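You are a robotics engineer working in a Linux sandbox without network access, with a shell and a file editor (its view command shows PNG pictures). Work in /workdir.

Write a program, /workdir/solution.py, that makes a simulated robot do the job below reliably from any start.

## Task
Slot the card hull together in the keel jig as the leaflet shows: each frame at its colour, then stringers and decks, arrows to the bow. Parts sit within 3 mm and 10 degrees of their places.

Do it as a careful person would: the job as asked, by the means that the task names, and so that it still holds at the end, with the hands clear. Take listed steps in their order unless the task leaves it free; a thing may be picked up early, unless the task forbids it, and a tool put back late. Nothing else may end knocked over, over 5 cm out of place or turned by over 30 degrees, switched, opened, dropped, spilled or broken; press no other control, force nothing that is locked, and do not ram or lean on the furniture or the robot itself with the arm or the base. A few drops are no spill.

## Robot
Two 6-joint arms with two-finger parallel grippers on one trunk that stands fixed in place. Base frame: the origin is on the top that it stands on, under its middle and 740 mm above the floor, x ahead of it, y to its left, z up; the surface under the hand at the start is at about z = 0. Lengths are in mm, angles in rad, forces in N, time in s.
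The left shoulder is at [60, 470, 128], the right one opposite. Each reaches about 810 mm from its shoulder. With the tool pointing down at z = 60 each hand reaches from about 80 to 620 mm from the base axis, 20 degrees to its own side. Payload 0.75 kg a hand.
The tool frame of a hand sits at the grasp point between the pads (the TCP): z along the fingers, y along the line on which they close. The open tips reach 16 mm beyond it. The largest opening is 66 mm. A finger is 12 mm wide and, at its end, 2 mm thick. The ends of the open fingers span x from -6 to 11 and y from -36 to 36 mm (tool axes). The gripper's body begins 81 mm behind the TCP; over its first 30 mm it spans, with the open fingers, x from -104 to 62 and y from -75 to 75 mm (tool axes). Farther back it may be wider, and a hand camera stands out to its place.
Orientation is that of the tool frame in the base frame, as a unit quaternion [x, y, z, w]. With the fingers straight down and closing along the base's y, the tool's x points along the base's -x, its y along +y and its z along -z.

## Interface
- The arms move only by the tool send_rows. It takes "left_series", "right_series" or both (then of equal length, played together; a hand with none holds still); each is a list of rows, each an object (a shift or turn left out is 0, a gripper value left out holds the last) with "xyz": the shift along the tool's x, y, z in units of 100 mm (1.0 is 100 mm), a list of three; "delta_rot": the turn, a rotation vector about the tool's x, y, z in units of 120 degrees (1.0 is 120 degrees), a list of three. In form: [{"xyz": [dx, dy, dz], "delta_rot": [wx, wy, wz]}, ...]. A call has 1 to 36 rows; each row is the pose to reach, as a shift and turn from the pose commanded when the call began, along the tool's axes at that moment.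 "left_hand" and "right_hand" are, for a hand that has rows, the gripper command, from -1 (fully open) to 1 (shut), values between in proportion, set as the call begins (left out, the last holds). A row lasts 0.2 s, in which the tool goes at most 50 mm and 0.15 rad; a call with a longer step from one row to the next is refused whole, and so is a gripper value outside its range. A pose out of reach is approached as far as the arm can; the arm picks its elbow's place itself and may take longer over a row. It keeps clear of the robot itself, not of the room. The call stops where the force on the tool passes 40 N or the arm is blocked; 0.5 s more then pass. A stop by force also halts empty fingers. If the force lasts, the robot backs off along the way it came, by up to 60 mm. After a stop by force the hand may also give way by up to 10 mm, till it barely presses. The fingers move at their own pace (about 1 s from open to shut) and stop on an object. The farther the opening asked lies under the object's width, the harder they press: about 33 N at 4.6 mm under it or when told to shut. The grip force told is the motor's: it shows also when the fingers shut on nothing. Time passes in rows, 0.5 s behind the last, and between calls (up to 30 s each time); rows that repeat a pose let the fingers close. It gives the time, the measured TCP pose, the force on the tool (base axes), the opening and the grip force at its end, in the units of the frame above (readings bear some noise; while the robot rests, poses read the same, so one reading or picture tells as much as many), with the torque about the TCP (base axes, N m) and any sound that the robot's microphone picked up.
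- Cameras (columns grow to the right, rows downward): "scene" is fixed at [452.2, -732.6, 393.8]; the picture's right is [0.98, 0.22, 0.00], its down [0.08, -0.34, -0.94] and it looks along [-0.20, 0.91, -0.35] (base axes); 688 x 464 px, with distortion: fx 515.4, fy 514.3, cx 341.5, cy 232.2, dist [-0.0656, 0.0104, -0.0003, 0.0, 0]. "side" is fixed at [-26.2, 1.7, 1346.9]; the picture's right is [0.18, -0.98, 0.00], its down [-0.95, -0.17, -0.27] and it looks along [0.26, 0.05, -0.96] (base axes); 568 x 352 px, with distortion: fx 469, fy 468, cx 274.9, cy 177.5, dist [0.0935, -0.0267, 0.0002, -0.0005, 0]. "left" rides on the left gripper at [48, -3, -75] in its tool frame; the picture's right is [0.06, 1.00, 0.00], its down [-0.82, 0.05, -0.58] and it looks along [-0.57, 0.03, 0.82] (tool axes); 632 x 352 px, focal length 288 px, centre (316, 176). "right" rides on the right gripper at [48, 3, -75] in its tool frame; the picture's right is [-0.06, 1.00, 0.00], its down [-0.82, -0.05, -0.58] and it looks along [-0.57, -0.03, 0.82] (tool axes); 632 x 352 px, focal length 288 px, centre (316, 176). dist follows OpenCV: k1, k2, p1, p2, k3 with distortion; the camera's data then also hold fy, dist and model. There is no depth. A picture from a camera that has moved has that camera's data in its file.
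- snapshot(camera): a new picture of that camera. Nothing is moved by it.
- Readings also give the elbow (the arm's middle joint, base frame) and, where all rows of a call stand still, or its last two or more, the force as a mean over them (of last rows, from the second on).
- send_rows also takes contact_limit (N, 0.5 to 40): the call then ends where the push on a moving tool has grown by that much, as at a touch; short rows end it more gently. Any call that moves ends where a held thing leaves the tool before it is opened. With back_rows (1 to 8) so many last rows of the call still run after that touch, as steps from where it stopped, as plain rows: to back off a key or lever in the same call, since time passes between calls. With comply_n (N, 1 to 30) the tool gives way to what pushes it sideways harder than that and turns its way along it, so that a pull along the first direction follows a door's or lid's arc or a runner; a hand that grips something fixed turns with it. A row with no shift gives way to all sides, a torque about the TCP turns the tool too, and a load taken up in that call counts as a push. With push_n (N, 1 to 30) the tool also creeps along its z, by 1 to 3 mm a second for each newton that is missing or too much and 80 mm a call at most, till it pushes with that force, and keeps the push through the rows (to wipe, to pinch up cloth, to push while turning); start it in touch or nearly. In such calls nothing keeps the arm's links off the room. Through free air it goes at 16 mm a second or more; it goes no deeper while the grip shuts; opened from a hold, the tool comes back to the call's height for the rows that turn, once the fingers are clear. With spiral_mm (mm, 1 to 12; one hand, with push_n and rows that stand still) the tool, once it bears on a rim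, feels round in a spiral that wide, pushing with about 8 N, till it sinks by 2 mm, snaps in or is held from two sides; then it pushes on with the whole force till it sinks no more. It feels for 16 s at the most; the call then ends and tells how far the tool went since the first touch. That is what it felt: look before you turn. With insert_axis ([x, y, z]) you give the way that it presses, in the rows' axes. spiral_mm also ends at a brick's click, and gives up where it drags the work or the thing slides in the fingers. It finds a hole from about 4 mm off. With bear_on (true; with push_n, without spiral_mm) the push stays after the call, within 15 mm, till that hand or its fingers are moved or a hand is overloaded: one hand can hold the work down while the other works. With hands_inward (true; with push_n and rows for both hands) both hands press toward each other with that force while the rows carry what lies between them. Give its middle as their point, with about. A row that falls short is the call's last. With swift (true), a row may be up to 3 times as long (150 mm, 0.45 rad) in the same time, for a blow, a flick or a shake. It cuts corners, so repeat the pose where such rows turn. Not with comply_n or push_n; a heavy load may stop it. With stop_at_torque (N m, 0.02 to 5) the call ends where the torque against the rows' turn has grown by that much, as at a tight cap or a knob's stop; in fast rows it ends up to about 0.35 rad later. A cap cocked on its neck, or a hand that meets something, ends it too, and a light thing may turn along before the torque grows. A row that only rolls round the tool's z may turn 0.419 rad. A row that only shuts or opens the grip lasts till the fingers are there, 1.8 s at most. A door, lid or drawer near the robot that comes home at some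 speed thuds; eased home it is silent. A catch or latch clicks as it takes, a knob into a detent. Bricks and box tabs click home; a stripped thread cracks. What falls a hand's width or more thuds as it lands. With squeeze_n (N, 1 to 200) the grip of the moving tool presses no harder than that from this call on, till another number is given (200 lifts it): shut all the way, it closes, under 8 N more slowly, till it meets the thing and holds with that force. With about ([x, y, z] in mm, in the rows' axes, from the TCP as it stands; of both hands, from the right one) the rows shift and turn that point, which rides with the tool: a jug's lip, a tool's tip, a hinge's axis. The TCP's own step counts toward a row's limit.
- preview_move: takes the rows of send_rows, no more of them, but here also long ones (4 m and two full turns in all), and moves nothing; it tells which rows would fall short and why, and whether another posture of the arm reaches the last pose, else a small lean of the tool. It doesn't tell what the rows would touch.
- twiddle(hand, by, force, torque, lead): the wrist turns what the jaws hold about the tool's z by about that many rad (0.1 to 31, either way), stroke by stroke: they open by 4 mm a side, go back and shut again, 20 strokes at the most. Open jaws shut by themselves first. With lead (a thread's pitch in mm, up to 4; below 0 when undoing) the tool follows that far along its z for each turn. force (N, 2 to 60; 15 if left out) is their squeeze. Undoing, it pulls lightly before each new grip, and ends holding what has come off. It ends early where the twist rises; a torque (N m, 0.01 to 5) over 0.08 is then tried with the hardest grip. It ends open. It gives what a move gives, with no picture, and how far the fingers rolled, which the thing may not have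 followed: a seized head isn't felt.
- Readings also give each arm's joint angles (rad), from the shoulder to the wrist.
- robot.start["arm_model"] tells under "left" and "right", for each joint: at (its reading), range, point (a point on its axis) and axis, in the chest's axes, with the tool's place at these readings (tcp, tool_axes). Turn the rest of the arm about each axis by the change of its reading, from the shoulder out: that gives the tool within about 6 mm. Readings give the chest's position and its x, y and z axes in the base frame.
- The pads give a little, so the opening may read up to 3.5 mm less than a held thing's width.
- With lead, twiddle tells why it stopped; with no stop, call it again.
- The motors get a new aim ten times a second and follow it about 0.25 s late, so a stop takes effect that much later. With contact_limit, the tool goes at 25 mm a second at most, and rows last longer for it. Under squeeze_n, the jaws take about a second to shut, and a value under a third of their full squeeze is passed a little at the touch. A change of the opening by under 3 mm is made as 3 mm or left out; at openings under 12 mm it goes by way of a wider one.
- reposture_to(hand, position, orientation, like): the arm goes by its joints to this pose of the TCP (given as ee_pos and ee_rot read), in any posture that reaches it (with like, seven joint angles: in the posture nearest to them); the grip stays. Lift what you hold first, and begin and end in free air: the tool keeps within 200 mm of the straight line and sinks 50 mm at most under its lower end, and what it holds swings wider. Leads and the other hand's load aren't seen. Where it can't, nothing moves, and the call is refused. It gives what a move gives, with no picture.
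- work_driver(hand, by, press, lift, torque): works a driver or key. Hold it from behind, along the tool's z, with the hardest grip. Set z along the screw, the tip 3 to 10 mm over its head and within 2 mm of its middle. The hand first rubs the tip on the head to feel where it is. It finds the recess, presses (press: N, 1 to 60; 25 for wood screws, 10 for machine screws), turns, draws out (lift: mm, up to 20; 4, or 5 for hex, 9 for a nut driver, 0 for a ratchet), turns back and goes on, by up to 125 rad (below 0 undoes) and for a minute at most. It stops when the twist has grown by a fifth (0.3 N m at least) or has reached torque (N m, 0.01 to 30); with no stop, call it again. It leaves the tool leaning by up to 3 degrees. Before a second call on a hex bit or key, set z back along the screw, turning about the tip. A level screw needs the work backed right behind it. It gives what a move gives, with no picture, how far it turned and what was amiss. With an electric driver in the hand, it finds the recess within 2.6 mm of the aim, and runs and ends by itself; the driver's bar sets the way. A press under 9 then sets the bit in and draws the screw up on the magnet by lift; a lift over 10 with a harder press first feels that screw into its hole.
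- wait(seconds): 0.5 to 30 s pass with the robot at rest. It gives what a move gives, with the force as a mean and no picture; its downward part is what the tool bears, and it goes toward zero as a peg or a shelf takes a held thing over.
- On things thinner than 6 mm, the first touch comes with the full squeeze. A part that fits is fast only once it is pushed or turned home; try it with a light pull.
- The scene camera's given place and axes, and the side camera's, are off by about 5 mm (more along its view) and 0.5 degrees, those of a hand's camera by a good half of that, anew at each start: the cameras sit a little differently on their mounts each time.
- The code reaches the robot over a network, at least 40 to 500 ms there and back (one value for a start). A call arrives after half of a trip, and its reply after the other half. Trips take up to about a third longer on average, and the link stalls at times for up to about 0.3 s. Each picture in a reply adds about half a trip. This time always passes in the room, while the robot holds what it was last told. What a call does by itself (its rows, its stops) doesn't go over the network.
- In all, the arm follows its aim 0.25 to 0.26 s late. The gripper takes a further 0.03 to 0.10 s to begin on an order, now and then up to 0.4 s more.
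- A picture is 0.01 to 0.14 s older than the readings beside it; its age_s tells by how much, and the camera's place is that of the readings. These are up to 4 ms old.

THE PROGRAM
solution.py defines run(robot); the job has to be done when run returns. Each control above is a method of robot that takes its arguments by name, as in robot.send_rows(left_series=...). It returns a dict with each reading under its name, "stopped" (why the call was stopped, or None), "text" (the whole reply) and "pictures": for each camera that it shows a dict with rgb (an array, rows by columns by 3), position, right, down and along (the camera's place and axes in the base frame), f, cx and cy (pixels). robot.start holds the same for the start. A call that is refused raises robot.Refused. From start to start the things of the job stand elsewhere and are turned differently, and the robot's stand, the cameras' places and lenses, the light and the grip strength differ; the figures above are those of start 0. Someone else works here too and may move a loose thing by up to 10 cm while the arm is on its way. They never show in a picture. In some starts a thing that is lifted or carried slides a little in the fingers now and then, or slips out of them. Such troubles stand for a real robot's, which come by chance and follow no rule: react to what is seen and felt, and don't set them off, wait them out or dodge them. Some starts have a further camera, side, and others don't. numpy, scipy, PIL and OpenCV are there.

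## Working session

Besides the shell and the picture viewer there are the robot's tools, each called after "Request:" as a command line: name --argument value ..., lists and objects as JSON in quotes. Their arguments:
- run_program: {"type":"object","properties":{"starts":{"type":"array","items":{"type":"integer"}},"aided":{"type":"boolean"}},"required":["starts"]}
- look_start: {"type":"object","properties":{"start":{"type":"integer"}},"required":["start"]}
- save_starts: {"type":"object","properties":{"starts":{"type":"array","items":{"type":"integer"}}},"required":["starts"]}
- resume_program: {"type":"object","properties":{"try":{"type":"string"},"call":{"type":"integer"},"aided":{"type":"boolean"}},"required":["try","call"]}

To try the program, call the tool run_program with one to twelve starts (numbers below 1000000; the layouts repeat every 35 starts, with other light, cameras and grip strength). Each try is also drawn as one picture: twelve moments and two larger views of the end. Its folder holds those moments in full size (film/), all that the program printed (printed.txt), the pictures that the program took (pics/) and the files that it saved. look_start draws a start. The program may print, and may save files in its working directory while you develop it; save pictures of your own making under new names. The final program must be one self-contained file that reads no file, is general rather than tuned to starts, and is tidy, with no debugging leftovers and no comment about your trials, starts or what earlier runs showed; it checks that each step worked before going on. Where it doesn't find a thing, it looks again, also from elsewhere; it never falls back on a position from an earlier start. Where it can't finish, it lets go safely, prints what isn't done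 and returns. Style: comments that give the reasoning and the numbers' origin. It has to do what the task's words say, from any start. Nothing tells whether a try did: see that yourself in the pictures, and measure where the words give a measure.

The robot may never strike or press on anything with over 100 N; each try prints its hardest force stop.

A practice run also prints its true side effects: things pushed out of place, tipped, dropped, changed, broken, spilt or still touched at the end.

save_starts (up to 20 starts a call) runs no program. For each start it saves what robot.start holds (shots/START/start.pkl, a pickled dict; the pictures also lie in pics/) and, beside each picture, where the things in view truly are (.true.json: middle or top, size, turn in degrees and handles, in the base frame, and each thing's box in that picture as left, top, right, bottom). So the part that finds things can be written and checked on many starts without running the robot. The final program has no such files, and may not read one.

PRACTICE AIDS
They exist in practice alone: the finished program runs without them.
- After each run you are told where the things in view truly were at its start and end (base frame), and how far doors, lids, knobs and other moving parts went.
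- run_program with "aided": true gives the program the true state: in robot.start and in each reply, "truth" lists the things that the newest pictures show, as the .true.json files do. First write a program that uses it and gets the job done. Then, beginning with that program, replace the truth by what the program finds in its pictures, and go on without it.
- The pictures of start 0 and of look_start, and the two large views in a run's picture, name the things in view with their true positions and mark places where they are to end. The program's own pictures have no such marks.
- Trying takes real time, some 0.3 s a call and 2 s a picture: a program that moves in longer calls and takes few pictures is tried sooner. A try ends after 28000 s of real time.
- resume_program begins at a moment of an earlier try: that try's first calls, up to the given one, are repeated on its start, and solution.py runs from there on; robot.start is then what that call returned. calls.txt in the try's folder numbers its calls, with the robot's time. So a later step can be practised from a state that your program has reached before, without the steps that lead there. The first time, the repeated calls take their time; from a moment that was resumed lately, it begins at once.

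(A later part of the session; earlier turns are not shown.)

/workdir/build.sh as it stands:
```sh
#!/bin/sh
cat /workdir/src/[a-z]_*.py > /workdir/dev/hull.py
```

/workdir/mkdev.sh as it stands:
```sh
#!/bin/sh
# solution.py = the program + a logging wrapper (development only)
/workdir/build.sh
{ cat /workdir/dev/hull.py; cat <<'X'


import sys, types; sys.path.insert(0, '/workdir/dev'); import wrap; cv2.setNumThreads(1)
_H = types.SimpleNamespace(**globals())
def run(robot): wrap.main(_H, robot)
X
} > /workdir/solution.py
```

```bash
cd /workdir; cat src/f_room.py src/g_rig.py src/h_find.py src/i_parts.py
```

```text
# ---------------------------------------------------------------- room to move

# Balls (x, y, z, radius) that hold the fingers, the body with its camera and bracket, and the wrist.
BALLS = np.array([(0, 0, -25, 45), (0, 42, -100, 42), (0, -42, -100, 42), (-70, 0, -105, 45), (45, 0, -90, 35),
                  (0, 0, -150, 45), (0, 0, -WRIST, 45)], float)
CORNERS = np.array(list(itertools.product((-104, 62), (-75, 0, 75), (-81,))), float)  # of the body, as in the task
HULL_TOP = 74.0            # the keel's tabs in the jig: nothing on the bench is higher
CARRY = HULL_TOP + 14      # the height of a carried part's lowest point; the arms keep it to about 5


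def between(a, b, step=22.0, rounds=0):
    """Poses from a (left out) straight to b; rounds adds whole turns about the vertical."""
    yaw = heading(b @ inv(a)) + 360 * rounds
    lean = rotation_vector((turn(z=-yaw) @ b @ inv(a))[:3, :3])
    count = int(np.ceil(max(norm(b[:3, 3] - a[:3, 3]) / step, np.hypot(np.radians(yaw), norm(lean)) / 0.1, 1)))
    return [pose(turn(z=yaw * t)[:3, :3] @ rotation(lean * t) @ a[:3, :3], a[:3, 3] + (b - a)[:3, 3] * t)
            for t in np.arange(1, count + 1) / count]


def raised(m, by):
    return shift(z=by) @ m


def rocked(tool, x, y, roll):
    """The tool turned about its wrist and rolled about itself, in degrees: the big joints stay."""
    wrist = carry(tool, (0, 0, -WRIST))
    return shift(*wrist) @ turn(x, y) @ shift(*-wrist) @ tool @ turn(z=roll)


def balls(hand, tool, q):
    """The whole arm as balls on the bench."""
    _, shoulder, elbow = carry(hand.world.base()[0], hand.chain.forward(q)[1][:3])
    links = np.vstack([np.linspace(shoulder, elbow, 5), np.linspace(elbow, carry(tool, (0, 0, -WRIST)), 6)[1:-1]])
    return np.vstack([np.c_[carry(tool, BALLS[:, :3]), BALLS[:, 3]], np.c_[links, np.full(len(links), 45)]])


def balls_of(part, place):
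    """A part as a row of balls along its y."""
    low, high = part.shape.corners.min(0), part.shape.corners.max(0)
    middles = np.linspace(low, high, 9) * (0, 1, 0) + (low + high) / 2 * (1, 0, 1)
    return np.c_[carry(place, middles), np.full(9, np.hypot(*(high - low)[::2]) / 2)]


def apart(a, b):
    return np.min(norm(a[:, None, :3] - b[:, :3], axis=2) - a[:, None, 3] - b[:, 3])


def clearance(hand, tool, q, others=()):
    """The least gap from an arm to the bench's things, the leaflet, the mast, its own foot and other balls."""
    own, base = balls(hand, tool, q), hand.world.base()[0]
    corners = carry(tool, CORNERS)
    over_works = (np.abs(corners[:, :2] - (0, 5)) < (165, 235)).all(1)
    # The leaflet stands from x = 160 and leans back by 30 degrees; it is 400 wide.
    leaflet = np.maximum((own[:, :3] - (160, 0, 0)) @ (-0.866, 0, 0.5), np.abs(own[:, 1]) - 200) - own[:, 3]
    gaps = [np.min(corners[:, 2] - np.where(over_works, HULL_TOP, 20)) + 10, leaflet.min() + 10]
    for axis, radius in ((base[:2, 3], 25), (carry(base, hand.chain.points[0])[:2], 60)):
        gaps.append(np.min(norm(own[:len(BALLS), :2] - axis, axis=1) - BALLS[:, 3]) - radius)
    return min(gaps + [apart(own, other) for other in others])


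def ease(hand, tools, others=()):
    """How well an arm can take all these poses: 1 is ample, 0 not at all."""
    room = air = 1.0
    for tool in tools:
        q = hand.joints(tool)
        if q is None:
            return 0.0
        # 0.36 rad to the stops and 55 mm of air are all that is of use; a fifth or so is the least.
        room = min(room, hand.chain.room(q) / 0.3 - 0.2)
        air = min(air, (clearance(hand, tool, q, others) - 15) / 40)
        if min(room, air) <= 0:
            return 0.0
    return np.sqrt(room * air)


def trace(hand, tools, q):
    """The joints along some poses, on from q; None if the arm can't follow them."""
    path = []
    for tool in tools:
        q = hand.joints(tool, q)
        if q is None or hand.chain.room(q) < 0:
            return None
        path.append(q)
    return path


def route(hand, goal, others):
    """A joint path at height to the goal: straight if that is clear, else by a point on the arm's own side."""
    start, end = hand.tool, hand.joints(goal)
    if end is None:
        return None
    need = min(15, clearance(hand, start, hand.q, others) - 3, clearance(hand, goal, end, others) - 3)
    height = max(start[2, 3], goal[2, 3])
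    stops = [carry(hand.world.base()[0], (x, y * hand.side, height + z))
             for z in (0, 60) for x, y in ((260, 180), (320, 260), (240, 80), (300, 380))]
    for stop, rounds in itertools.product([None] + stops, (0, 1, -1)):
        tools = between(start, goal, rounds=rounds)
        if stop is not None:
            half = pose(tools[len(tools) // 2][:3, :3], stop)
            tools = between(start, half) + between(half, goal)
        path = trace(hand, tools, hand.q)
        if path and all(clearance(hand, tool, q, others) >= need for tool, q in zip(tools, path)):
            return path
    return None


def grip(point, facing, lean):
    """The tool with its tips at a point, its camera looking along facing and its fingers leaning that way."""
    axes = (turn(z=facing) @ turn(y=-lean))[:3, :3] @ DOWN
    return pose(axes, point - axes @ TIP)


def gaze(hand, point, facing, distance, height):
    """The tool with its camera at that distance and height from a point, which shows over the fingers."""
    lean = np.degrees(np.arctan2(distance, height)) - 28  # the camera looks 35 degrees off the fingers
    axes = grip(np.zeros(3), facing, lean)[:3, :3]
    return pose(axes, point + carry(turn(z=facing), (-distance, 0, height)) - axes @ hand.mount[:3, 3])


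# ---------------------------------------------------------------- the robot

class Trouble(Exception):
    """A step didn't work."""


class Rig:
    """The robot's calls, with the world kept up to date."""

    def __init__(self, robot):
        self.robot, self.world = robot, World()
        self.hands = self.world.hands = [Hand(self.world, name, robot.start) for name in ('left', 'right')]

    def other(self, hand):
        return self.hands[hand is self.hands[0]]

    def rest_of(self, hand):
        """The other arm and its load, as something to keep clear of."""
        other = self.other(hand)
        return [balls(other, other.tool, other.q)] + [balls_of(p, p.place) for p in self.world.parts if p.holder is other]

    def call(self, control, **arguments):
        try:
            reply = getattr(self.robot, control)(**arguments)
        except self.robot.Refused as refusal:
            raise Trouble(f'the robot refused a call: {refusal}') from refusal
        for hand in self.hands:
            hand.take(reply)
        return reply

    def anchor(self, hand):
        """Rows count from the commanded pose, which isn't read. This sets it without moving the hand."""
        aim = hand.commands([hand.q])[0][0]
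        try:
            self.call('reposture_to', hand=hand.name, position=aim[:3, 3].tolist(),
                      orientation=quaternion(aim[:3, :3]).tolist(), like=np.insert(hand.q, 2, 0).tolist())
        except Trouble:
            aim = hand.read
        hand.sent = aim

    def follow(self, hand, path, opening=None, free=True):
        """Takes the joints along a path. free tells that the hand touches nothing on the way."""
        if hand.sent is None:
            self.anchor(hand)
        aims, led = hand.commands(path)
        aims = [m for a, b in zip([hand.sent] + aims, aims) for m in between(a, b, 45)]
        jaws = {} if opening is None else {hand.name + '_hand': float(np.clip(1 - opening / 33, -1, 1))}
        for first in range(0, len(aims), 36):
            steps = [inv(hand.sent) @ aim for aim in aims[first:first + 36]]
            rows = [dict(xyz=(m[:3, 3] / 100).tolist(), delta_rot=(np.degrees(rotation_vector(m[:3, :3])) / 120).tolist())
                    for m in steps]
            reply = self.call('send_rows', **{hand.name + '_series': rows}, **jaws)
            if reply['stopped'] or 'out of reach' in reply['text']:
                hand.sent = None
                raise Trouble(f'the {hand.name} arm stopped: {reply["stopped"] or "out of reach"}')
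            hand.sent = hand.sent @ steps[-1]
        if free:  # each call has a scatter of its own, so only a fifth of a miss is put down to the joints
            hand.lag += 0.2 * led * np.clip(hand.q - path[-1], -0.01, 0.01)

    def go(self, hand, *goals, step=22.0, **how):
        """Moves straight from goal to goal."""
        tools = [m for a, b in zip((hand.tool,) + goals, goals) for m in between(a, b, step)]
        path = trace(hand, tools, hand.q)
        if path is None:
            raise Trouble(f'the {hand.name} arm does not reach')
        self.follow(hand, path + path[-1:], **how)

    def travel(self, hand, goal, **how):
        path = route(hand, goal, self.rest_of(hand))
        if path is None:
            raise Trouble(f'the {hand.name} arm finds no way')
        self.follow(hand, path + path[-1:], **how)

    def jaws(self, hand, opening):
        """Opens or shuts the fingers, which take up to 1.4 s, while the arm stays."""
        self.follow(hand, [hand.q] * 5, opening, free=False)

    def view(self, hand):
        picture = Picture(self.robot.snapshot(camera=hand.name)['pictures'][hand.name])
        hand.take_picture(picture)
        for each in self.hands:
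            each.age()
        return picture, hand

    def look(self, hand):
        """Takes a picture with a hand's camera into the filter."""
        view = self.view(hand)
        if not self.world.see([view]):
            raise Trouble(f'the {hand.name} camera does not make out the bench')
        return view

    def take_stand(self, hand, stands, others=()):
        """Takes an empty hand to the first of some poses that suits the arm and is clear of the others."""
        others = self.rest_of(hand) + list(others)
        for least, tool in itertools.product((0.6, 0.2), stands):
            if tool[2, 3] > CARRY + 25 and ease(hand, [tool], others) > least:
                if path := route(hand, tool, self.rest_of(hand)):
                    return self.follow(hand, path, 66)
        raise Trouble(f'the {hand.name} arm finds no place to look from')

    def stand_by(self, hand, point, facings, others=()):
        """Has a hand watch a point from the side, from as near as may be to one of the facings."""
        views = sorted(itertools.product(facings, (0, 20, -20, 40, -40), (190, 230, 280, 340, 420), (120, 170)),
                       key=lambda view: abs(view[1]) / 90 + view[2] / 300 + view[3] / 600)
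        self.take_stand(hand, [gaze(hand, point, facing + off, *rest) for facing, off, *rest in views], others)

    def overlook(self, hand, point, height, facings=range(-180, 180, 45)):
        """Has a hand look down on a point. It turns as little as it can."""
        now = heading(hand.tool @ pose(DOWN))
        stands = [gaze(hand, point, facing, height * slant, height) for slant in (0.35, 0.7, 0, 1.1)
                  for facing in sorted(facings, key=lambda facing: abs((facing - now + 180) % 360 - 180))]
        if min(apart(balls(hand, stands[0], hand.q), other) for other in self.rest_of(hand)) < 60:
            self.withdraw(self.other(hand))
        self.take_stand(hand, stands)

    def withdraw(self, hand):
        """Takes an empty hand up and to its own side."""
        point = carry(self.world.base()[0], (260, 300 * hand.side, 200))
        self.take_stand(hand, [grip(point, facing * hand.side, 0) for facing in (-45, 0, -90)])


# ---------------------------------------------------------------- finding parts by colour

def tinted(picture, drawing):
    """The picture's hues, less the light's and the camera's cast, as the bench's known paints show it."""
    known = np.isin(drawing.paints, ('mat', 'wood'))[drawing.face]
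    if known.sum() < 500:
        return picture.hues
    return picture.hues - np.median(picture.hues[known] - drawing.hues[drawing.face[known]], 0).astype(np.float32)


def unlike(hues, paint, shades=(1, 0.7)):
    """The squared distance of hues from a paint in the likeliest shade. Strong colours scatter more."""
    wanted = hues_of(np.outer(shades, PAINT[paint]))
    scatter = np.r_[0.45, np.full(2, 0.06 + 0.11 * norm(wanted[0, 1:]))].astype(np.float32)
    return np.min([np.sum(((hues - shaded) / scatter) ** 2, -1) for shaded in wanted], 0)


def rack_colours(world, views):
    """The frames' colours along the rack, from pictures of it: each colour is given out once."""
    shapes, seen = [frame_shape(colour) for colour in ('red', 'blue')], [[] for _ in RACK_SLOTS]
    for picture, viewer in views:
        # What a slot shows with the narrowest frames in the rack as well as with the widest is its own frame.
        drawings = [world.draw(picture, viewer, [(shape, slot) for slot in RACK_SLOTS]) for shape in shapes]
        hues = tinted(picture, drawings[1])
        for k, pixels in enumerate(seen):
            own = np.all([drawing.owner[drawing.face] == len(world.bodies()) + k for drawing in drawings], 0)
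            pixels.append(hues[cv2.erode(own.astype(np.uint8), np.ones((3, 3))) > 0])
    seen = [np.vstack(pixels) for pixels in seen]
    if min(map(len, seen)) < 20:
        return None
    costs = [[np.log1p(unlike(pixels, colour, (1, 0.7, 0.5, 0.35))).mean() for colour in FRAMES] for pixels in seen]
    return [list(FRAMES)[k] for k in linear_sum_assignment(costs)[1]]


def probes(shape, random):
    """Points on a part's upper faces with the paint that each should show, and points round the part.

    Each paint gets as many points as it has area, within 12 to 60, so that a knob counts too.
    """
    upper = [k for k, normal in enumerate(shape.normals) if normal[2] > 0.9]
    flat = random.uniform(shape.corners[:, :2].min(0) - 9, shape.corners[:, :2].max(0) + 9, (1500, 2))
    depth = np.array([[cv2.pointPolygonTest(shape.faces[k][:, :2].astype(np.float32), tuple(p), True) for p in flat]
                      for k in upper])
    on = {}
    for i, k in enumerate(upper):
        if shape.paints[k] not in ('none', 'ink'):
            bare = flat[(depth[i] > 0.7) & (depth[i + 1:] < -2).all(0)]
            on[shape.paints[k]] = np.insert(bare[:max(12, min(60, len(bare) // 10))], 2, shape.faces[k][0, 2], 1)
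    return on, np.insert(flat[(depth[0] < -2) & (depth[0] > -9)][:60], 2, shape.faces[upper[0]][0, 2], 1)


def spot(world, picture, viewer, part, within):
    """The likeliest pose of a part that stands or lies the right way up, and its score from 0 to 1.

    within(points) tells which places on the bench come into question.
    """
    random, camera = world.random, viewer.camera()[0]
    on, around = probes(part.shape, random)
    drawing = world.draw(picture, viewer, without=part)
    hues, hidden = tinted(picture, drawing), drawing.owner[drawing.face] > 0
    hidden[[0, -1]] = hidden[:, [0, -1]] = True
    likes = [np.where(hidden, 0, np.exp(-0.25 * unlike(hues, paint))).astype(np.float32) for paint in on]
    # The main paint must not go on round the part; where that can't be seen, it counts half.
    tests = list(zip(likes, on.values())) + [(np.where(hidden, 0.5, 1 - likes[0]).astype(np.float32), around)]
    inside = tests[0][1]
    rows, columns = np.nonzero(likes[0] > 0.4)
    rays = np.c_[(np.c_[columns, rows] - picture.centre) / picture.focal, np.ones(len(rows))] @ camera[:3, :3].T
    spots = camera[:3, 3] + rays * ((part.rest + inside[0, 2] - camera[2, 3]) / np.minimum(rays[:, 2], -1e-3))[:, None]
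    spots = np.unique(np.round(spots[within(spots)] / 3), axis=0) @ (3, 3j, 0)  # the plane as complex numbers
    if len(spots) < 20:
        return None, 0.0

    def share(layer, points):
        flat = at[:, None] + np.exp(1j * yaw)[:, None] * (points @ (1, 1j, 0))
        laid = np.dstack([flat.real, flat.imag, np.broadcast_to(part.rest + points[:, 2], flat.shape)])
        return sample(layer, picture.pixels(carry(inv(camera), laid))).mean(1)

    # Each first guess lays some point of the part on a pixel of its paint, turned any way. The best breed.
    yaw = random.uniform(-np.pi, np.pi, 6000)
    at = random.choice(spots, len(yaw)) - np.exp(1j * yaw) * random.choice(inside @ (1, 1j, 0), len(yaw))
    for size in (8, 6, 4, 3, 2, 1.5, 1, 0):
        shares = [share(*test) for test in tests]
        score = (shares[0] + shares[-1] - 1) * (0.5 + 0.5 * shares[-2])
        best = np.tile(np.argsort(-score)[:80], 12)
        noise = random.normal(size=(3, len(best))) * size * (np.arange(len(best)) >= 80)
        at, yaw = at[best] + noise[0] + 1j * noise[1], yaw[best] + noise[2] / np.abs(inside[:, :2]).max()
    return shift(at[0].real, at[0].imag, part.rest) @ turn(z=np.degrees(yaw[0])), score.max()


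def arrow_contrast(world, view, deck):
    """How much darker a picture is than the deck's paint where the deck's arrow should be, from 0 to 1."""
    drawing = world.draw(*view)
    own = drawing.owner == world.bodies().index(deck)
    inked, bare = (view[0].hues[..., 0][(own & (drawing.paints == paint))[drawing.face]]
                   for paint in ('ink', deck.shape.paints[1]))
    return np.clip(np.median(bare) - np.median(inked), 0, 1) if min(len(inked), len(bare)) > 4 else 0.0


# ---------------------------------------------------------------- the parts

SNUG = spread((0.3, 0.3, 0.1), (1, 1, 1))  # how a part stands in its slot in the rack
LOOSE = spread((4, 4, 0.3), (0.2, 0.2, 3))  # how well spot() tells the pose of a part that lies free


class Part(Body):
    """A part with what the hands must know of it.

    seat     its place in the keel's axes
    entry    the height over the seat at which it first meets something
    throats  the heights at which a mouth ends in its slot: there it can catch
    across   its axis along which the fingers close; width is what they then hold
    keys     the points that have to be in line for it to go in
    grips    the tool's poses in its axes, each with a merit from 0 to 1
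    facings  the directions from which the other hand best watches it go in
    """

    def __init__(self, world, name, shape, seat, entry, throats, across, width, keys, grips, facings):
        super().__init__(world, name, shape)
        self.seat, self.entry, self.throats, self.across, self.width = seat, entry, throats, across, width
        self.keys, self.grips, self.facings = np.array(keys, float), grips, facings
        self.hint = None  # where it was last made out, while its place isn't known
        world.parts.append(self)

    @property
    def hand(self):
        return self.holder if isinstance(self.holder, Hand) else None

    def lose(self):
        self.hint, self.anchor, self.holder = self.place, None, None

    def pass_to(self, holder, doubt):
        """Leaves it where it is, but has it go with another holder from now on."""
        place, self.holder = self.place, holder
        self.put(inv(holder.locate()[0]) @ place if holder else place, doubt)

    def sliding(self, slack):
        """The doubt of a part between the pads: they keep it square, but in their plane it can slide."""
        square = np.arange(3) == self.across
        return spread(np.where(square, 0.3, slack), np.where(square, slack, 0.5))


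def kit(world):
    """The parts in the leaflet's order."""
    def grips(points, facings, leans, best_lean):
        return [(grip(np.array(point, float), facing, lean), 1 - abs(lean - best_lean) / 100 - abs(point[1]) / 400)
                for point in points for facing in facings for lean in leans]

    # Keel and stringers are taken between two slots; the keel low down, so that it can't swing.
    parts = [Part(world, 'keel', keel_shape(), np.eye(4), 18, [13.5], 0, 4, [(0, -205, 0), (0, 174, 0)],
                  grips([(0, y, 32) for y in (-86, -44, -2, 40, 82, 124)], (90, -90), range(0, 31, 10), 0), (45, -45))]
    # A frame is taken 10 deep and beside its middle, where the tips don't meet the keel and its tabs.
    for colour, y in STATIONS.items():
        parts.append(Part(world, colour + ' frame', frame_shape(colour), shift(0, y, 2), 50, [42, 22], 1, 4,
                          [(0, 0, 0), (0, 0, 24)], grips([(-13, 0, 40)], (0,), range(15, 36, 5), 20), (90, -90)))
    for name, x in (('far', 22), ('near', -22)):
        parts.append(Part(world, name + ' stringer', stringer_shape(), shift(x, -44, 36), 16, [12], 0, 4,
                          [(0, -140, 0), (0, 140, 0)],
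                          grips([(0, y, 8) for y in (-42, 0, 42)], (90, -90), range(0, 31, 10), 0), (45, -45)))
    # A deck is taken by its knob, across the keel: then the camera sees one of its slots.
    for name, (_, _, slots, y) in DECKS.items():
        parts.append(Part(world, name + ' deck', deck_shape(name), shift(0, y, 52), 8, [8], 0, 24,
                          [(0, s, 0) for s in slots],
                          grips([(0, np.mean(slots), 8.5)], (90, -90), range(-30, 31, 10), 0), (90, -90)))
    return parts
```

```bash
cd /workdir; cat src/j_job.py; cat dev/wrap.py dev/rep.py
```

```text
# ---------------------------------------------------------------- the job

# Points to look down on, in the base frame, that between them show all of the table that the arms reach.
SURVEY = [(x, y * side) for side in (1, -1) for x, y in ((370, 330), (140, 260), (170, 60), (330, 480), (480, 200))]
SHELF = 22.0  # the tops of the rack's cheeks: both arms reach them, and nothing else lies there


def gap(part, goal):
    """How far the part's key points are beside those of a goal, and how far over them."""
    miss = carry(part.place, part.keys) - carry(goal, part.keys)
    return norm(miss[:, :2], axis=1).max(), miss[:, 2].max()


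def carried(place, grasp=np.eye(4)):
    """The tool that holds a part by a grasp straight over a place, at the height for carrying."""
    return raised(place @ grasp, CARRY - place[2, 3])


def on_table(points):
    """Which points lie where a part of this kit can be: another kit has the table from y = -420 on."""
    return (np.abs(points[:, :2] - (-100, 100)) < (380, 530)).all(1)


class Job(Rig):
    def __init__(self, robot):
        super().__init__(robot)
        self.parts = kit(self.world)
        self.keel, self.frames, self.stringers, self.decks = self.parts[0], self.parts[1:10], self.parts[10:12], self.parts[12:]

    def seat(self, part, height=0.0):
        """Where a part belongs, or its way there at some height.

        The keel comes in from the bow, where its raked stem has room: the stern stop leaves it only 0.6.
        """
        if part is self.keel:
            return shift(0, np.clip(height / 4, 0, 4), height) @ KEEL_SEAT
        return raised(self.keel.place @ part.seat, height)

    def seated(self, part):
        """The task allows 3 mm. The slots see to that sideways, once a part is all the way down."""
        if part.anchor is None:
            return False
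        beside, over = gap(part, self.seat(part))
        return beside < 3 and over < 1.8

    def nearest(self, point):
        return self.hands[bool(carry(inv(self.world.base()[0]), point)[1] < 0)]

    # ------------------------------------------------------------ finding things

    def begin(self):
        """Finds the cameras' mounts, the bench, and what stands in the rack and the rests."""
        world, pictures = self.world, {name: Picture(data) for name, data in self.robot.start['pictures'].items()}
        for hand in self.hands:
            hand.mount = mount_from_fingers(pictures[hand.name], hand.mount, hand.opening)[0]
        self.keel.put(KEEL_REST, spread((0.3, 3, 0.1), (0.1, 1, 0.1)))
        shapes = [frame.shape for frame in self.frames]
        for frame, slot in zip(self.frames, RACK_SLOTS):  # as yet they only hide what is behind them
            frame.shape = Shape().screen(frame_shape('blue').corners).done()
            frame.put(slot, SNUG)
        views = [(pictures[hand.name], hand) for hand in self.hands]
        for view in [(pictures['scene'], FixedCamera(world, pictures['scene']))] + views:
            world.see([view], far=True)
        for frame, shape in zip(self.frames, shapes):
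            frame.shape, frame.anchor = shape, None
        colours = rack_colours(world, views)
        for colour, frame in zip(FRAMES, self.frames):
            frame.put(RACK_SLOTS[colours.index(colour)], SNUG)
        for stringer, rest in zip(self.stringers, STRINGER_RESTS):
            stringer.rest = rest[2, 3]
            stringer.put(rest, spread((0.3, 5, 0.1), (0.1, 1, 0.1)))

    def inspect(self, part):
        """Looks closely where a part was last made out, and takes its pose if it is there or near by."""
        world, middle = self.world, part.hint[:3, 3]
        hand = self.nearest(middle)
        self.overlook(hand, middle, 220)
        view = self.look(hand)
        # Someone may have moved it by 100 mm; a deck's own half-length comes on top.
        found, score = spot(world, *view, part, lambda points: on_table(points) & (norm(points - middle, axis=1) < 170))
        if score < 0.4:
            return False
        if norm(found[:2, 3] - middle[:2]) > 40:
            self.overlook(hand, found[:3, 3], 220)
            view = self.look(hand)
        # The colour tells where it lies; its outline and its arrow tell which way round.
        knob = shift(*part.keys.mean(0))
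        guesses = [(found @ centre @ turn(z=yaw) @ inv(centre), LOOSE)
                   for centre, yaw in ((knob, 0), (knob, 180), (np.eye(4), 180), (knob, 90), (knob, -90))]
        return world.seek([view], part, guesses, bonus=lambda: 0.3 * arrow_contrast(world, view, part))

    def locate(self, part):
        """Finds a part whose place isn't known: where it was last made out, else all over the table."""
        if part.hint is not None and self.inspect(part):
            return
        base = self.world.base()[0]
        points = [carry(base, (x, y, 0)) for x, y in SURVEY]
        if part.hint is not None:
            points.sort(key=lambda point: norm(point - part.hint[:3, 3]))
        for point in points:
            hand = self.nearest(point)
            self.overlook(hand, point, 340)
            view = self.look(hand)
            for each in self.decks:
                if each.anchor is None and (each is part or each.hint is None):
                    found, score = spot(self.world, *view, each, on_table)
                    each.hint = found if score > 0.45 else None
            if part.hint is not None and self.inspect(part):
                return
        raise Trouble(f'the {part.name} is nowhere to be seen')

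    def watch(self, hand, part):
        """Finds a held part with both cameras at once. It may have slid in the fingers at any time."""
        guesses = [(part.own(), part.sliding(slack)) for slack in (2, 4, 8, 8)]
        if not self.seek_at_hull(hand, part, guesses, carry(inv(part.own()), TIP)):
            raise Trouble(f'the cameras do not make out the {part.name} in the hand')

    def seek_at_hull(self, hand, part, guesses, about=(0, 0, 0)):
        """Finds a part, and the hull with it: that rolls by a degree or two in the jig, and its parts in it."""
        views = [self.view(self.other(hand)), self.view(hand)]
        if part is self.keel:
            return self.world.seek(views, part, guesses, about)
        self.keel.loosen(spread((0.1, 0.2, 0.03), (0.01, 0.5, 0.02)))
        for rider in self.parts:
            if rider.holder is self.keel:
                rider.loosen(spread(0.05, 0.2))
        return self.world.seek(views, part, guesses, about, also=[self.keel])

    # ------------------------------------------------------------ planning

    def plan(self, part, places):
        """The hand and the grasp that best suit all the places, and how well; 0 if none does."""
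        options = []
        for hand, (grasp, merit) in itertools.product(self.hands, part.grips):
            room = ease(hand, [tool for place in places for tool in (place @ grasp, carried(place, grasp))])
            options.append((room + merit if room > 0.2 else 0.0, hand, grasp))
        return max(options, key=lambda option: option[0])

    def clear_the_way(self, hand, part, grasp, places, anyway=False):
        """Has the other hand watch the last of some places, from where it is clear of this hand's work there."""
        other, taken = self.other(hand), []
        for place in places:
            for tool in (place @ grasp, carried(place, grasp)):
                q = hand.joints(tool)
                taken += [balls(hand, tool, hand.q if q is None else q), balls_of(part, tool @ inv(grasp))]
        if anyway or clearance(other, other.tool, other.q, taken) < 30:
            self.stand_by(other, places[-1][:3, 3] + (0, 0, 30), part.facings, taken)

    # ------------------------------------------------------------ handling

    def bring(self, hand, part, goal, **how):
        self.go(hand, goal @ inv(part.own()), **how)

    def confirm(self, hand, part, slack):
        """Makes sure with the hand's own camera that a part is still where it was."""
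        guesses = [(part.own(), spread((by, by, 0.3), (0.5, 0.5, by / 3))) for by in (slack, 3 * slack)]
        if not self.world.seek([self.view(hand)], part, guesses):
            part.lose()
            raise Trouble(f'the {part.name} is not where it was')

    def pick(self, hand, part, grasp):
        self.travel(hand, raised(part.place @ grasp, CARRY - carry(part.place @ grasp, TIP)[2]), opening=66)
        self.confirm(hand, part, 3)
        self.go(hand, raised(part.place @ grasp, 25), step=12, opening=part.width + 18)
        self.confirm(hand, part, 1)
        self.go(hand, part.place @ grasp, step=8)
        self.look(hand)
        for _ in range(3):
            miss = inv(part.place @ grasp) @ hand.tool
            if abs(miss[1, 3]) < 1.2 and norm(miss[:3, 3]) < 2:
                break
            self.go(hand, part.place @ grasp)
        held = inv(hand.tool) @ part.place
        self.jaws(hand, 0)
        if not self.holds(hand, part):
            part.lose()
            raise Trouble(f'the fingers did not close on the {part.name}')
        # The pads set the part square between them; in their plane it stays as it was.
        normal = held[:3, part.across] * np.sign(held[1, part.across])
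        held = shift(*TIP) @ pose(rotation(np.cross(normal, (0, 1, 0)))) @ shift(*-TIP) @ held
        held[1, 3] = 0
        part.holder = hand
        part.put(held, part.sliding(0.5), carry(inv(held), TIP))
        self.go(hand, raised(hand.tool, 25), step=8, free=False)
        self.rise(hand)

    @staticmethod
    def holds(hand, part):
        """The pads give, so the opening reads about 1.3 under the width; empty fingers read 0."""
        return -3 < hand.opening - part.width < 2

    def rise(self, hand):
        """Takes a hand straight up till it and its load are over all that is on the bench."""
        lowest = min([carry(hand.tool, TIP)[2] - 10] + [carry(part.place, part.shape.corners)[:, 2].min()
                                                        for part in self.parts if part.holder is hand])
        if lowest < CARRY - 5:
            self.go(hand, raised(hand.tool, CARRY - lowest), step=14)

    def feel_in(self, hand, part, height, width):
        """Takes a caught part off its edge and brings it down again with the wrist rocking by some mm."""
        caught = gap(part, self.seat(part))[1]
        reach = np.degrees(width / 240)  # the part is 240 from the wrist
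        goals = [self.seat(part, caught + 2) @ inv(part.own())]
        for k in range(28):
            # It bears on with 4 mm at most. Three rates that don't divide each other visit all offsets.
            goal = self.seat(part, max(height, caught + max(1 - k / 2, -4))) @ inv(part.own())
            x, y, roll = reach * min(1, (k + 4) / 18) * np.sin(np.multiply((0.55, 0.8, 1.3), k))
            goals.append(rocked(goal, x, y, roll))
        self.go(hand, *goals, goal, free=False)

    def lower(self, hand, part, height, width):
        """Takes a held part down the line of its seat, and tells if it got to that height over it."""
        for caught in (False, True):
            if caught:
                self.feel_in(hand, part, height, width)
            self.bring(hand, part, self.seat(part, height), step=4, free=False)
            # In free air the arm ends within 2 of its goal.
            if gap(part, self.seat(part))[1] < max(height + 3.5, 1.8):
                return True
        return False

    def set_in(self, hand, part):
        for width in (2, 3, 4, 4):
            over = part.entry + 5
            self.bring(hand, part, self.seat(part, over), step=8, free=False)
            self.watch(hand, part)
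            if gap(part, self.seat(part, over))[0] > 1.5:
                self.bring(hand, part, self.seat(part, over))
            # The arm gives 1 mm to 2 N. So no step ends more than 7 beyond a throat, nor 2 beyond the seat.
            all(self.lower(hand, part, height, width) for height in [throat - 7 for throat in part.throats] + [-2])
            self.watch(hand, part)
            if self.seated(part):
                return
        raise Trouble(f'the {part.name} does not go in')

    def let_go(self, hand, part, onto=None):
        part.pass_to(onto, spread(1, 1.5))
        self.jaws(hand, part.width + 12)
        self.go(hand, raised(hand.tool, 15), step=8)
        self.rise(hand)
        if not self.seek_at_hull(hand, part, [(part.own(), spread(slack, slack)) for slack in (1, 3)]):
            raise Trouble(f'the {part.name} is not where it was let go')

    def pass_on(self, part):
        """Lays a deck that no one arm can both take and set in on the emptied rack, for the other arm."""
        level = carry(self.world.base()[0], (350, 0, 0))[1]
        spots = [shift(0, y, SHELF) @ turn(z=yaw) for y in (level, level + 40, level - 40) if abs(y) < 130 for yaw in (0, 180)]
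        plans = [(self.plan(part, [part.place, shelf]), self.plan(part, [shelf, self.seat(part)])[0], shelf) for shelf in spots]
        (merit, hand, grasp), onward, shelf = max(plans, key=lambda plan: min(plan[0][0], plan[1]))
        if not (merit and onward):
            raise Trouble(f'no arm reaches the {part.name}')
        self.clear_the_way(hand, part, grasp, [part.place, shelf])
        self.pick(hand, part, grasp)
        self.travel(hand, carried(shelf, inv(part.own())))
        self.clear_the_way(hand, part, grasp, [shelf], anyway=True)
        self.watch(hand, part)
        self.bring(hand, part, raised(shelf, 8), step=12)
        self.bring(hand, part, raised(shelf, -1.5), step=3, free=False)
        part.rest = SHELF
        self.let_go(hand, part)

    def fit_in(self, part):
        """Takes a part from wherever it is to its seat."""
        if part.anchor is None:
            self.locate(part)
        if part.hand is None:
            merit, hand, grasp = self.plan(part, [part.place, self.seat(part)])
            if not merit and part in self.decks:
                self.pass_on(part)
                merit, hand, grasp = self.plan(part, [part.place, self.seat(part)])
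            if not merit:
                raise Trouble(f'no arm reaches the {part.name} and its place')
            self.clear_the_way(hand, part, grasp, [part.place, self.seat(part)])
            self.pick(hand, part, grasp)
        hand, grasp = part.hand, inv(part.own())
        self.travel(hand, carried(self.seat(part), grasp))
        self.clear_the_way(hand, part, grasp, [self.seat(part)], anyway=True)
        self.watch(hand, part)
        self.set_in(hand, part)
        self.let_go(hand, part, None if part is self.keel else self.keel)

    def recover(self, part):
        """Notes if the part is lost, and takes the hands up."""
        if part.hand and not self.holds(part.hand, part):
            part.lose()
        for hand in self.hands:
            if part.holder is not hand and hand.opening < part.width + 8:
                self.jaws(hand, part.width + 12)
            self.rise(hand)

    def run(self):
        self.begin()
        for part in self.parts:
            for attempt in itertools.count():
                if part.hand is None and self.seated(part):
                    break
                if attempt == 4:
                    raise Trouble(f'the {part.name} is not in its place')
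                try:
                    self.fit_in(part)
                except Trouble as trouble:
                    print(f'{trouble}; trying again')
                    self.recover(part)
        for hand in self.hands:
            self.withdraw(hand)


def run(robot):
    Job(robot).run()
"""Development wrapper: logs, overlays, checkpoints."""
import sys, time, pickle, os, traceback, glob
import numpy as np, cv2
from kin import Log
np.set_printoptions(suppress=True, linewidth=220, precision=1)
def overlay(H,picture,world,viewer,sc=2):
    found=world.measure([(picture,viewer)],world.bodies(),world.covariance,3)
    im=cv2.resize(np.ascontiguousarray(picture.rgb[:,:,::-1]),None,fx=sc,fy=sc,interpolation=cv2.INTER_CUBIC)
    for f in found:
        r,w=H.match(f['offsets'],f['weights'],0.8)
        for p,n,k in zip(f['pixels'],f['normals'],w):
            c=(0,255,0) if k>0.5 else (255,0,255)
            t=np.array([n[1],-n[0]])*1.2; a=((p+t+0.5)*sc-0.5)*16; b=((p-t+0.5)*sc-0.5)*16
            cv2.line(im,tuple(a.astype(int).tolist()),tuple(b.astype(int).tolist()),c,1,cv2.LINE_AA,4)
    return im
def d6(H,a,b):
    d=H.difference(a,b); return np.r_[d[:3],np.degrees(d[3:])]
def plain(v): return isinstance(v,(np.ndarray,float,int,bool,type(None),str))
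def state_of(job):
    w=job.world
    return dict(x=w.x.copy(),cov=w.covariance.copy(),stand=w.stand,
        hands=[{k:v for k,v in vars(h).items() if plain(v) and k!='cache'} for h in job.hands],
        parts=[(dict(anchor=p.anchor,hint=p.hint,rest=p.rest,seat=p.seat),p.holder and p.holder.name) for p in job.parts])
def restore(job,s):
    w=job.world; w.x=s['x'].copy(); w.covariance=s['cov'].copy(); w.stand=s['stand']
    for h,d in zip(job.hands,s['hands']): vars(h).update(d); h.cache=None
    for p,(d,hn) in zip(job.parts,s['parts']):
        vars(p).update(d); p.holder=next((h for h in job.hands+job.parts if h.name==hn),None)
def instrument(H, save=True):
    S=dict(t=0,n=0,pic=0,deep=0)
    call0=H.Rig.call
    def call(self,control,**k):
        S['job']=self
        r=call0(self,control,**k); S['t']=r['time']; S['n']+=1; S['r']=r
        if r['stopped'] or 'out of reach' in r['text']: print('   !!',control,r['stopped'] or 'out of reach')
        for line in r['text'].split('\n'):
            if 'sound' in line or 'thud' in line or 'click' in line: print('   !!',line[:200])
        return r
    H.Rig.call=call
    follow0=H.Rig.follow
    def follow(self,hand,path,*a,**k):
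        w=self.world; want=w.base()[0]@hand.chain.forward(path[-1]+w.x[hand.zeros])[0]@H.nudge(w.x[hand.wander])
        try: follow0(self,hand,path,*a,**k)
        finally:
            print(f"  {S['t']:6.1f} c{S['n']+S['pic']} {hand.name[0]} {len(path):2} to {want[:3,3]} miss {d6(H,want,hand.tool)} open {hand.opening} F {np.round(S['r'][hand.name+'_force'])}")
    H.Rig.follow=follow
    view0=H.Rig.view
    def view(self,hand):
        S['pic']+=1; S['job']=self; v=view0(self,hand); v[0].no=S['pic']; return v
    H.Rig.view=view
    def tally(w,b): return ' '.join(f"{f['support']:.2f}/{len(f['rows'])}" for f in w.edges if f['body'] is b)
    def where(b):
        d=d6(H,S['job'].seat(b),b.place)
        return f"off {d}" if np.linalg.norm(d[:2])<30 else f"at {b.place[:3,3]} {H.heading(b.place):.1f}"
    def keep(w,views):
        if save:
            os.makedirs('ov',exist_ok=True)
            for p,v in views: cv2.imwrite(f"ov/{getattr(p,'no',0):03}_{getattr(v,'name','fixed')}.jpg",overlay(H,p,w,v),[1,85])
    see0=H.World.see
    def see(self,views,doubtful=(),far=False):
        before=[v.camera()[0] for p,v in views]; B=[(b,b.own()) for b in doubtful]; t0=time.process_time()
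        ok=see0(self,views,doubtful,far)
        msg=f"      see {' '.join(str(getattr(p,'no',0))+getattr(v,'name','fixed')[0] for p,v in views)} {'' if ok else 'FAILED '}{tally(self,self.bench)} {time.process_time()-t0:.1f}s"
        for (p,v),c in zip(views,before):
            if hasattr(v,'mount'): d=d6(H,c@H.inv(v.mount),v.tool); msg+=f" ({np.linalg.norm(d[:3]):.1f} {np.linalg.norm(d[3:]):.1f})"
        for b,o in B: msg+=f" | {b.name.split()[0]} {tally(self,b)} by {d6(H,np.eye(4),H.inv(o)@b.own())} {where(b)}" if b is B[-1][0] else f" | hull {d6(H,H.KEEL_SEAT,b.place)[[0,1,2,4]]}"
        print(msg)
        if not S['deep']: keep(self,views)
        return ok
    H.World.see=see
    seek0=H.World.seek
    def seek(self,views,part,guesses,*a,**k):
        if save: S['log'].note('seek',dict(no=[getattr(p,'no',0) for p,v in views],part=part.name,guesses=guesses,a=a,state=state_of(S['job']))) if len(views) else 0
        S['deep']+=1
        try: ok=seek0(self,views,part,guesses,*a,**k)
        finally: S['deep']-=1
        if not ok: print('      SEEK FAILED',part.name)
        elif k.get('bonus'): print('      -> ',where(part),'bonus',round(float(k['bonus']()),2))
        keep(self,views); return ok
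    H.World.seek=seek
    spot0=H.spot
    def spot(world,picture,viewer,part,within,*a,**k):
        m,sc=spot0(world,picture,viewer,part,within,*a,**k)
        print(f"      spot {part.name} {sc:.2f}",*(() if m is None else (m[:3,3],round(H.heading(m))))); return m,sc
    H.Job.run.__globals__['spot']=spot
    for name in 'pick set_in let_go fit_in locate inspect pass_on feel_in recover finish retrieve hand_over lay_down press'.split():
        if hasattr(H.Job,name):
            def mk(f,name):
                def g(self,*a,**k):
                    S['job']=self
                    if name in('fit_in','set_in','recover','locate') and save and S['n']:
                        os.makedirs('ck',exist_ok=True); pickle.dump((state_of(self),dict(S,job=None,log=None,r=None)),open(f"ck/{S['n']+S['pic']}.pkl",'wb'))
                    print(name.upper(),f"[c{S['n']+S['pic']}]",*[getattr(x,'name','') for x in a],*[f"grasp {H.carry(x,H.TIP)} z {x[:3,2].round(2).tolist()}" for x in a if isinstance(x,np.ndarray) and x.shape==(4,4)],flush=True)
                    return f(self,*a,**k)
                return g
            setattr(H.Job,name,mk(getattr(H.Job,name),name))
    init0=H.Trouble.__init__
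    def init(self,*a): print('TROUBLE',*a); init0(self,*a)
    H.Trouble.__init__=init
    return S
def main(H,robot):
    S=instrument(H); t0=time.time(); c0=time.process_time(); log=S['log']=Log(robot)
    try:
        if robot.start['time']>0.5:   # resumed: /workdir/dev/resume.txt names the folder and the call
            folder,call=open('/workdir/dev/resume.txt').read().split()[:2]
            now=log.start; log.start=pickle.load(open(f'{folder}/log.pkl','rb'))[2]
            if log.start['time']>0.5: log.start=pickle.load(open(f'{folder}/first.pkl','rb'))
            pickle.dump(log.start,open('first.pkl','wb'))
            st,s=pickle.load(open(f'{folder}/ck/{call}.pkl','rb')); S.update(t=s['t'],n=s['n'],pic=s['pic'])
            def begin(job):
                restore(job,st); S['job']=job
                for p in job.parts[1:]:
                    if p.holder is None and job.seated(p): p.pass_to(job.keel,H.spread(.2,.4))
                if os.path.exists('/workdir/dev/trial.py'): exec(open('/workdir/dev/trial.py').read(),dict(vars(H),job=job,S=S,robot=log))
            H.Job.begin=begin
        H.run(log)
    except SystemExit: pass
    except Exception: traceback.print_exc(file=sys.stdout)
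    job=S['job']; B=H.inv(job.world.base()[0])
    for p in job.parts:
        if p.anchor is not None:
            c=p.shape.corners; print('END',p.name,H.carry(B@p.place,(c.min(0)+c.max(0))/2),'off',d6(H,job.seat(p),p.place))
    print('real',round(time.time()-t0),'cpu',round(time.process_time()-c0),'sim',S['t'])
# replay helpers
import sys; sys.path.insert(0,'/workdir/dev')
import hull as H, wrap, pickle, numpy as np, cv2, os
from hull import *
from kin import load
class Run:
    def __init__(s,folder):
        s.folder=folder; s.L=L=load(folder); s.start=L[0][2]
        if s.start['time']>0.5: s.start=pickle.load(open(folder+'/first.pkl','rb'))
        s.snaps=[r['pictures'][k['camera']] for n,k,r in L if n=='snapshot']; s.names=[k['camera'] for n,k,r in L if n=='snapshot']
        s.seeks=[r for n,k,r in L if n=='note' and k=='seek']
        s.off=0
        if L[0][2]['time']>0.5 and s.seeks:
            k=0
            for n,kk,r in L:
                if n=='snapshot': k+=1
                if n=='note' and kk=='seek': s.off=max(r['no'])-k; break
        class R: start=s.start
        s.job=Job(R)
    def setup(s,seek):
        wrap.restore(s.job,seek['state']); J=s.job
        views=[(Picture(s.snaps[i-1-s.off]),next(h for h in J.hands if h.name==s.names[i-1-s.off])) for i in seek['no']]
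        return J,views,next(p for p in J.parts if p.name==seek['part'])
def d6(a,b): return wrap.d6(H,a,b)
```

```bash
cd /workdir; ls runs; ls runs/007_start5 runs/007_start5/ck; sed -n 350,362p runs/007_start5/calls.txt | cut -c1-200; ./mkdev.sh; python -c "import ast;ast.parse(open('solution.py').read())"; ls dev/trial.py
```

```text
003_start0
004_start13
005_start0
005_start13
005_start5
006_start0
006_start13
006_start5
007_start0
007_start13
007_start30
007_start5
runs/007_start5:
calls.txt
ck
film
film.png
log.pkl
ov
pics
printed.txt
solution.py

runs/007_start5/ck:
102.pkl
116.pkl
130.pkl
145.pkl
159.pkl
16.pkl
174.pkl
189.pkl
203.pkl
217.pkl
231.pkl
245.pkl
259.pkl
273.pkl
300.pkl
315.pkl
32.pkl
329.pkl
343.pkl
356.pkl
406.pkl
418.pkl
419.pkl
423.pkl
427.pkl
431.pkl
45.pkl
454.pkl
60.pkl
74.pkl
88.pkl
350 451.6 s snapshot
351 451.9 s snapshot
352 453.9 s send_rows
353 455.2 s send_rows
354 456.5 s send_rows
355 456.7 s snapshot
356 457.0 s snapshot
357 462.2 s send_rows
358 462.4 s snapshot
359 465.8 s send_rows
360 466.0 s snapshot
361 469.2 s send_rows
362 469.4 s snapshotls: cannot access 'dev/trial.py': No such file or directory
```

Request:
resume_program --try "007_start5" --call 356

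```text
start 5: the program ran to its end; ended at 748 s after 151 calls; force stops 0; side effects: hf deck0 broken; picture: runs/008_start5/film.png
truly, at the start (base frame, mm): keel middle [473.0, 75.0, 36.0], turned -90.0 degrees; red frame middle [335.0, 30.0, 31.0], turned -90.0 degrees; orange frame middle [335.0, 190.0, 31.0], turned -90.0 degrees; yellow frame middle [335.0, -50.0, 31.0], turned -90.0 degrees; green frame middle [335.0, 110.0, 31.0], turned -90.0 degrees; teal frame middle [335.0, 230.0, 31.0], turned -90.0 degrees; blue frame middle [335.0, -90.0, 31.0], turned -90.0 degrees; purple frame middle [335.0, 150.0, 31.0], turned -90.0 degrees; pink frame middle [335.0, -10.0, 31.0], turned -90.0 degrees; black frame middle [335.0, 70.0, 31.0], turned -90.0 degrees; stringer middle [409.0, 70.0, 14.0], turned -90.0 degrees; stringer middle [441.0, 70.0, 14.0], turned -90.0 degrees; bow deck middle [357.0, -222.0, 10.0], turned 157.0 degrees; fore deck middle [377.0, 471.0, 10.0], turned -110.0 degrees; middle deck middle [153.0, -208.0, 10.0], turned -66.0 degrees; stern deck middle [149.0, 327.0, 10.0], turned 8.0 degrees
truly, at the end (base frame, mm): keel middle [217.0, 76.0, 44.0], turned -90.0 degrees; red frame middle [217.0, 221.0, 41.0], turned -90.0 degrees; orange frame middle [217.0, 179.0, 41.0], turned -90.0 degrees; yellow frame middle [217.0, 137.0, 41.0], turned -89.0 degrees; green frame middle [217.0, 95.0, 41.0], turned -89.0 degrees; teal frame middle [217.0, 53.0, 41.0], turned -89.0 degrees; blue frame middle [217.0, 11.0, 41.0], turned -90.0 degrees; purple frame middle [217.0, -31.0, 41.0], turned -90.0 degrees; pink frame middle [217.0, -73.0, 41.0], turned -90.0 degrees; black frame middle [217.0, -115.0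, 41.0], turned -90.0 degrees; stringer middle [239.0, 33.0, 58.0], turned -90.0 degrees; stringer middle [195.0, 32.0, 58.0], turned -90.0 degrees; bow deck middle [218.0, 230.0, 82.0], turned -91.0 degrees; fore deck middle [377.0, 471.0, 10.0], turned -110.0 degrees; middle deck middle [153.0, -208.0, 10.0], turned -66.0 degrees; stern deck middle [149.0, 327.0, 10.0], turned 8.0 degrees
193l 0.70/213 0.0s (1.1 0.3)
      spot bow deck 0.00
   729.0 c496 l 15 to [ 90.6 192.1 260.2] miss [ 0.4 -0.8  0.3  0.1  0.  -0.4] open 65.5 F [-18.  12. -13.]
      see 194l 0.68/578 0.0s (0.7 0.1)
      spot bow deck 0.00
   731.9 c498 r  9 to [ -21.  -460.9  263.7] miss [ 1.2  0.1  3.1 -0.2 -0.1 -0.2] open 65.9 F [12.  6.  7.]
      see 195r 0.63/215 0.0s (1.2 0.1)
      spot bow deck 0.00
   735.3 c500 r 11 to [-251.1 -391.4  262.9] miss [ 0.4 -1.1 -1.   0.1 -0.1 -0. ] open 65.9 F [3. 8. 7.]
      see 196r 0.60/416 0.1s (1.3 0.3)
      spot bow deck 0.00
   738.4 c502 r 10 to [-221.6 -191.3  262.9] miss [-0.4 -0.6  0.4  0.1 -0.   0. ] open 65.9 F [ -2. -14. -10.]
      see 197r 0.61/757 0.1s (0.7 0.2)
      spot bow deck 0.22 [-78.3 216.5  22. ] -22
   743.8 c504 r 21 to [ -60.6 -611.   263.7] miss [ 0.2  3.4 -2.6 -0.2  0.1 -0.3] open 65.9 F [-10.   2.  -8.]
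      see 198r 0.70/91 0.0s (1.9 0.2)
      spot bow deck 0.00
   747.8 c506 r 15 to [  88.7 -330.6  264. ] miss [-0.8 -0.8  2.1 -0.2 -0.1 -0.1] open 65.9 F [-17. -11. -12.]
      see 199r 0.67/225 0.0s (0.5 0.2)
      spot bow deck 0.00
TROUBLE the bow deck is nowhere to be seen
the bow deck is nowhere to be seen; trying again
RECOVER [c507] bow deck
TROUBLE the bow deck is not in its place
Traceback (most recent call last):
  File "/workdir/dev/wrap.py", line 116, in main
    H.run(log)
    ~~~~~^^^^^
  File "solution.py", line 1621, in run
    Job(robot).run()
    ~~~~~~~~~~~~~~^^
  File "solution.py", line 1610, in run
    raise Trouble(f'the {part.name} is not in its place')
<run_path>.Trouble: the bow deck is not in its place
END keel [213.8  75.   43.6] off [ 0.1  0.4 -0.2  0.  -0.1  0. ]
END red frame [214.1 220.   41. ] off [ 0.1 -0.2  0.3 -0.2 -0.2  0.3]
END orange frame [214.2 177.7  40.6] off [ 0.  -0.1 -0.1  0.5  0.4 -0.6]
END yellow frame [213.8 135.9  40.6] off [-0.1 -0.1 -0.1  0.1  0.1  0.9]
END green frame [213.7  93.9  40.6] off [-0.2 -0.2  0.  -0.2  0.3  0.9]
END teal frame [213.8  52.   40.6] off [ 0.  -0.   0.  -0.1  0.2  1.1]
END blue frame [213.7  10.1  40.5] off [ 0.   0.1 -0.  -0.   0.1  0.4]
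END purple frame [213.7 -31.9  40.5] off [0.1 0.1 0.1 0.2 0.2 0.5]
END pink frame [213.6 -73.9  40.4] off [ 0.1  0.1 -0.   0.1 -0.   0.1]
END black frame [ 213.4 -115.9   40.3] off [-0.   0.2 -0.1  0.4 -0.  -0.1]
END far stringer [235.9  31.7  57.3] off [ 0.3  0.7 -0.2  0.  -1.1  0.1]
END near stringer [191.8  31.9  57.4] off [-0.3  0.9 -0.1  0.5  2.9  0.2]
real 417 cpu 17 sim 747.8
```

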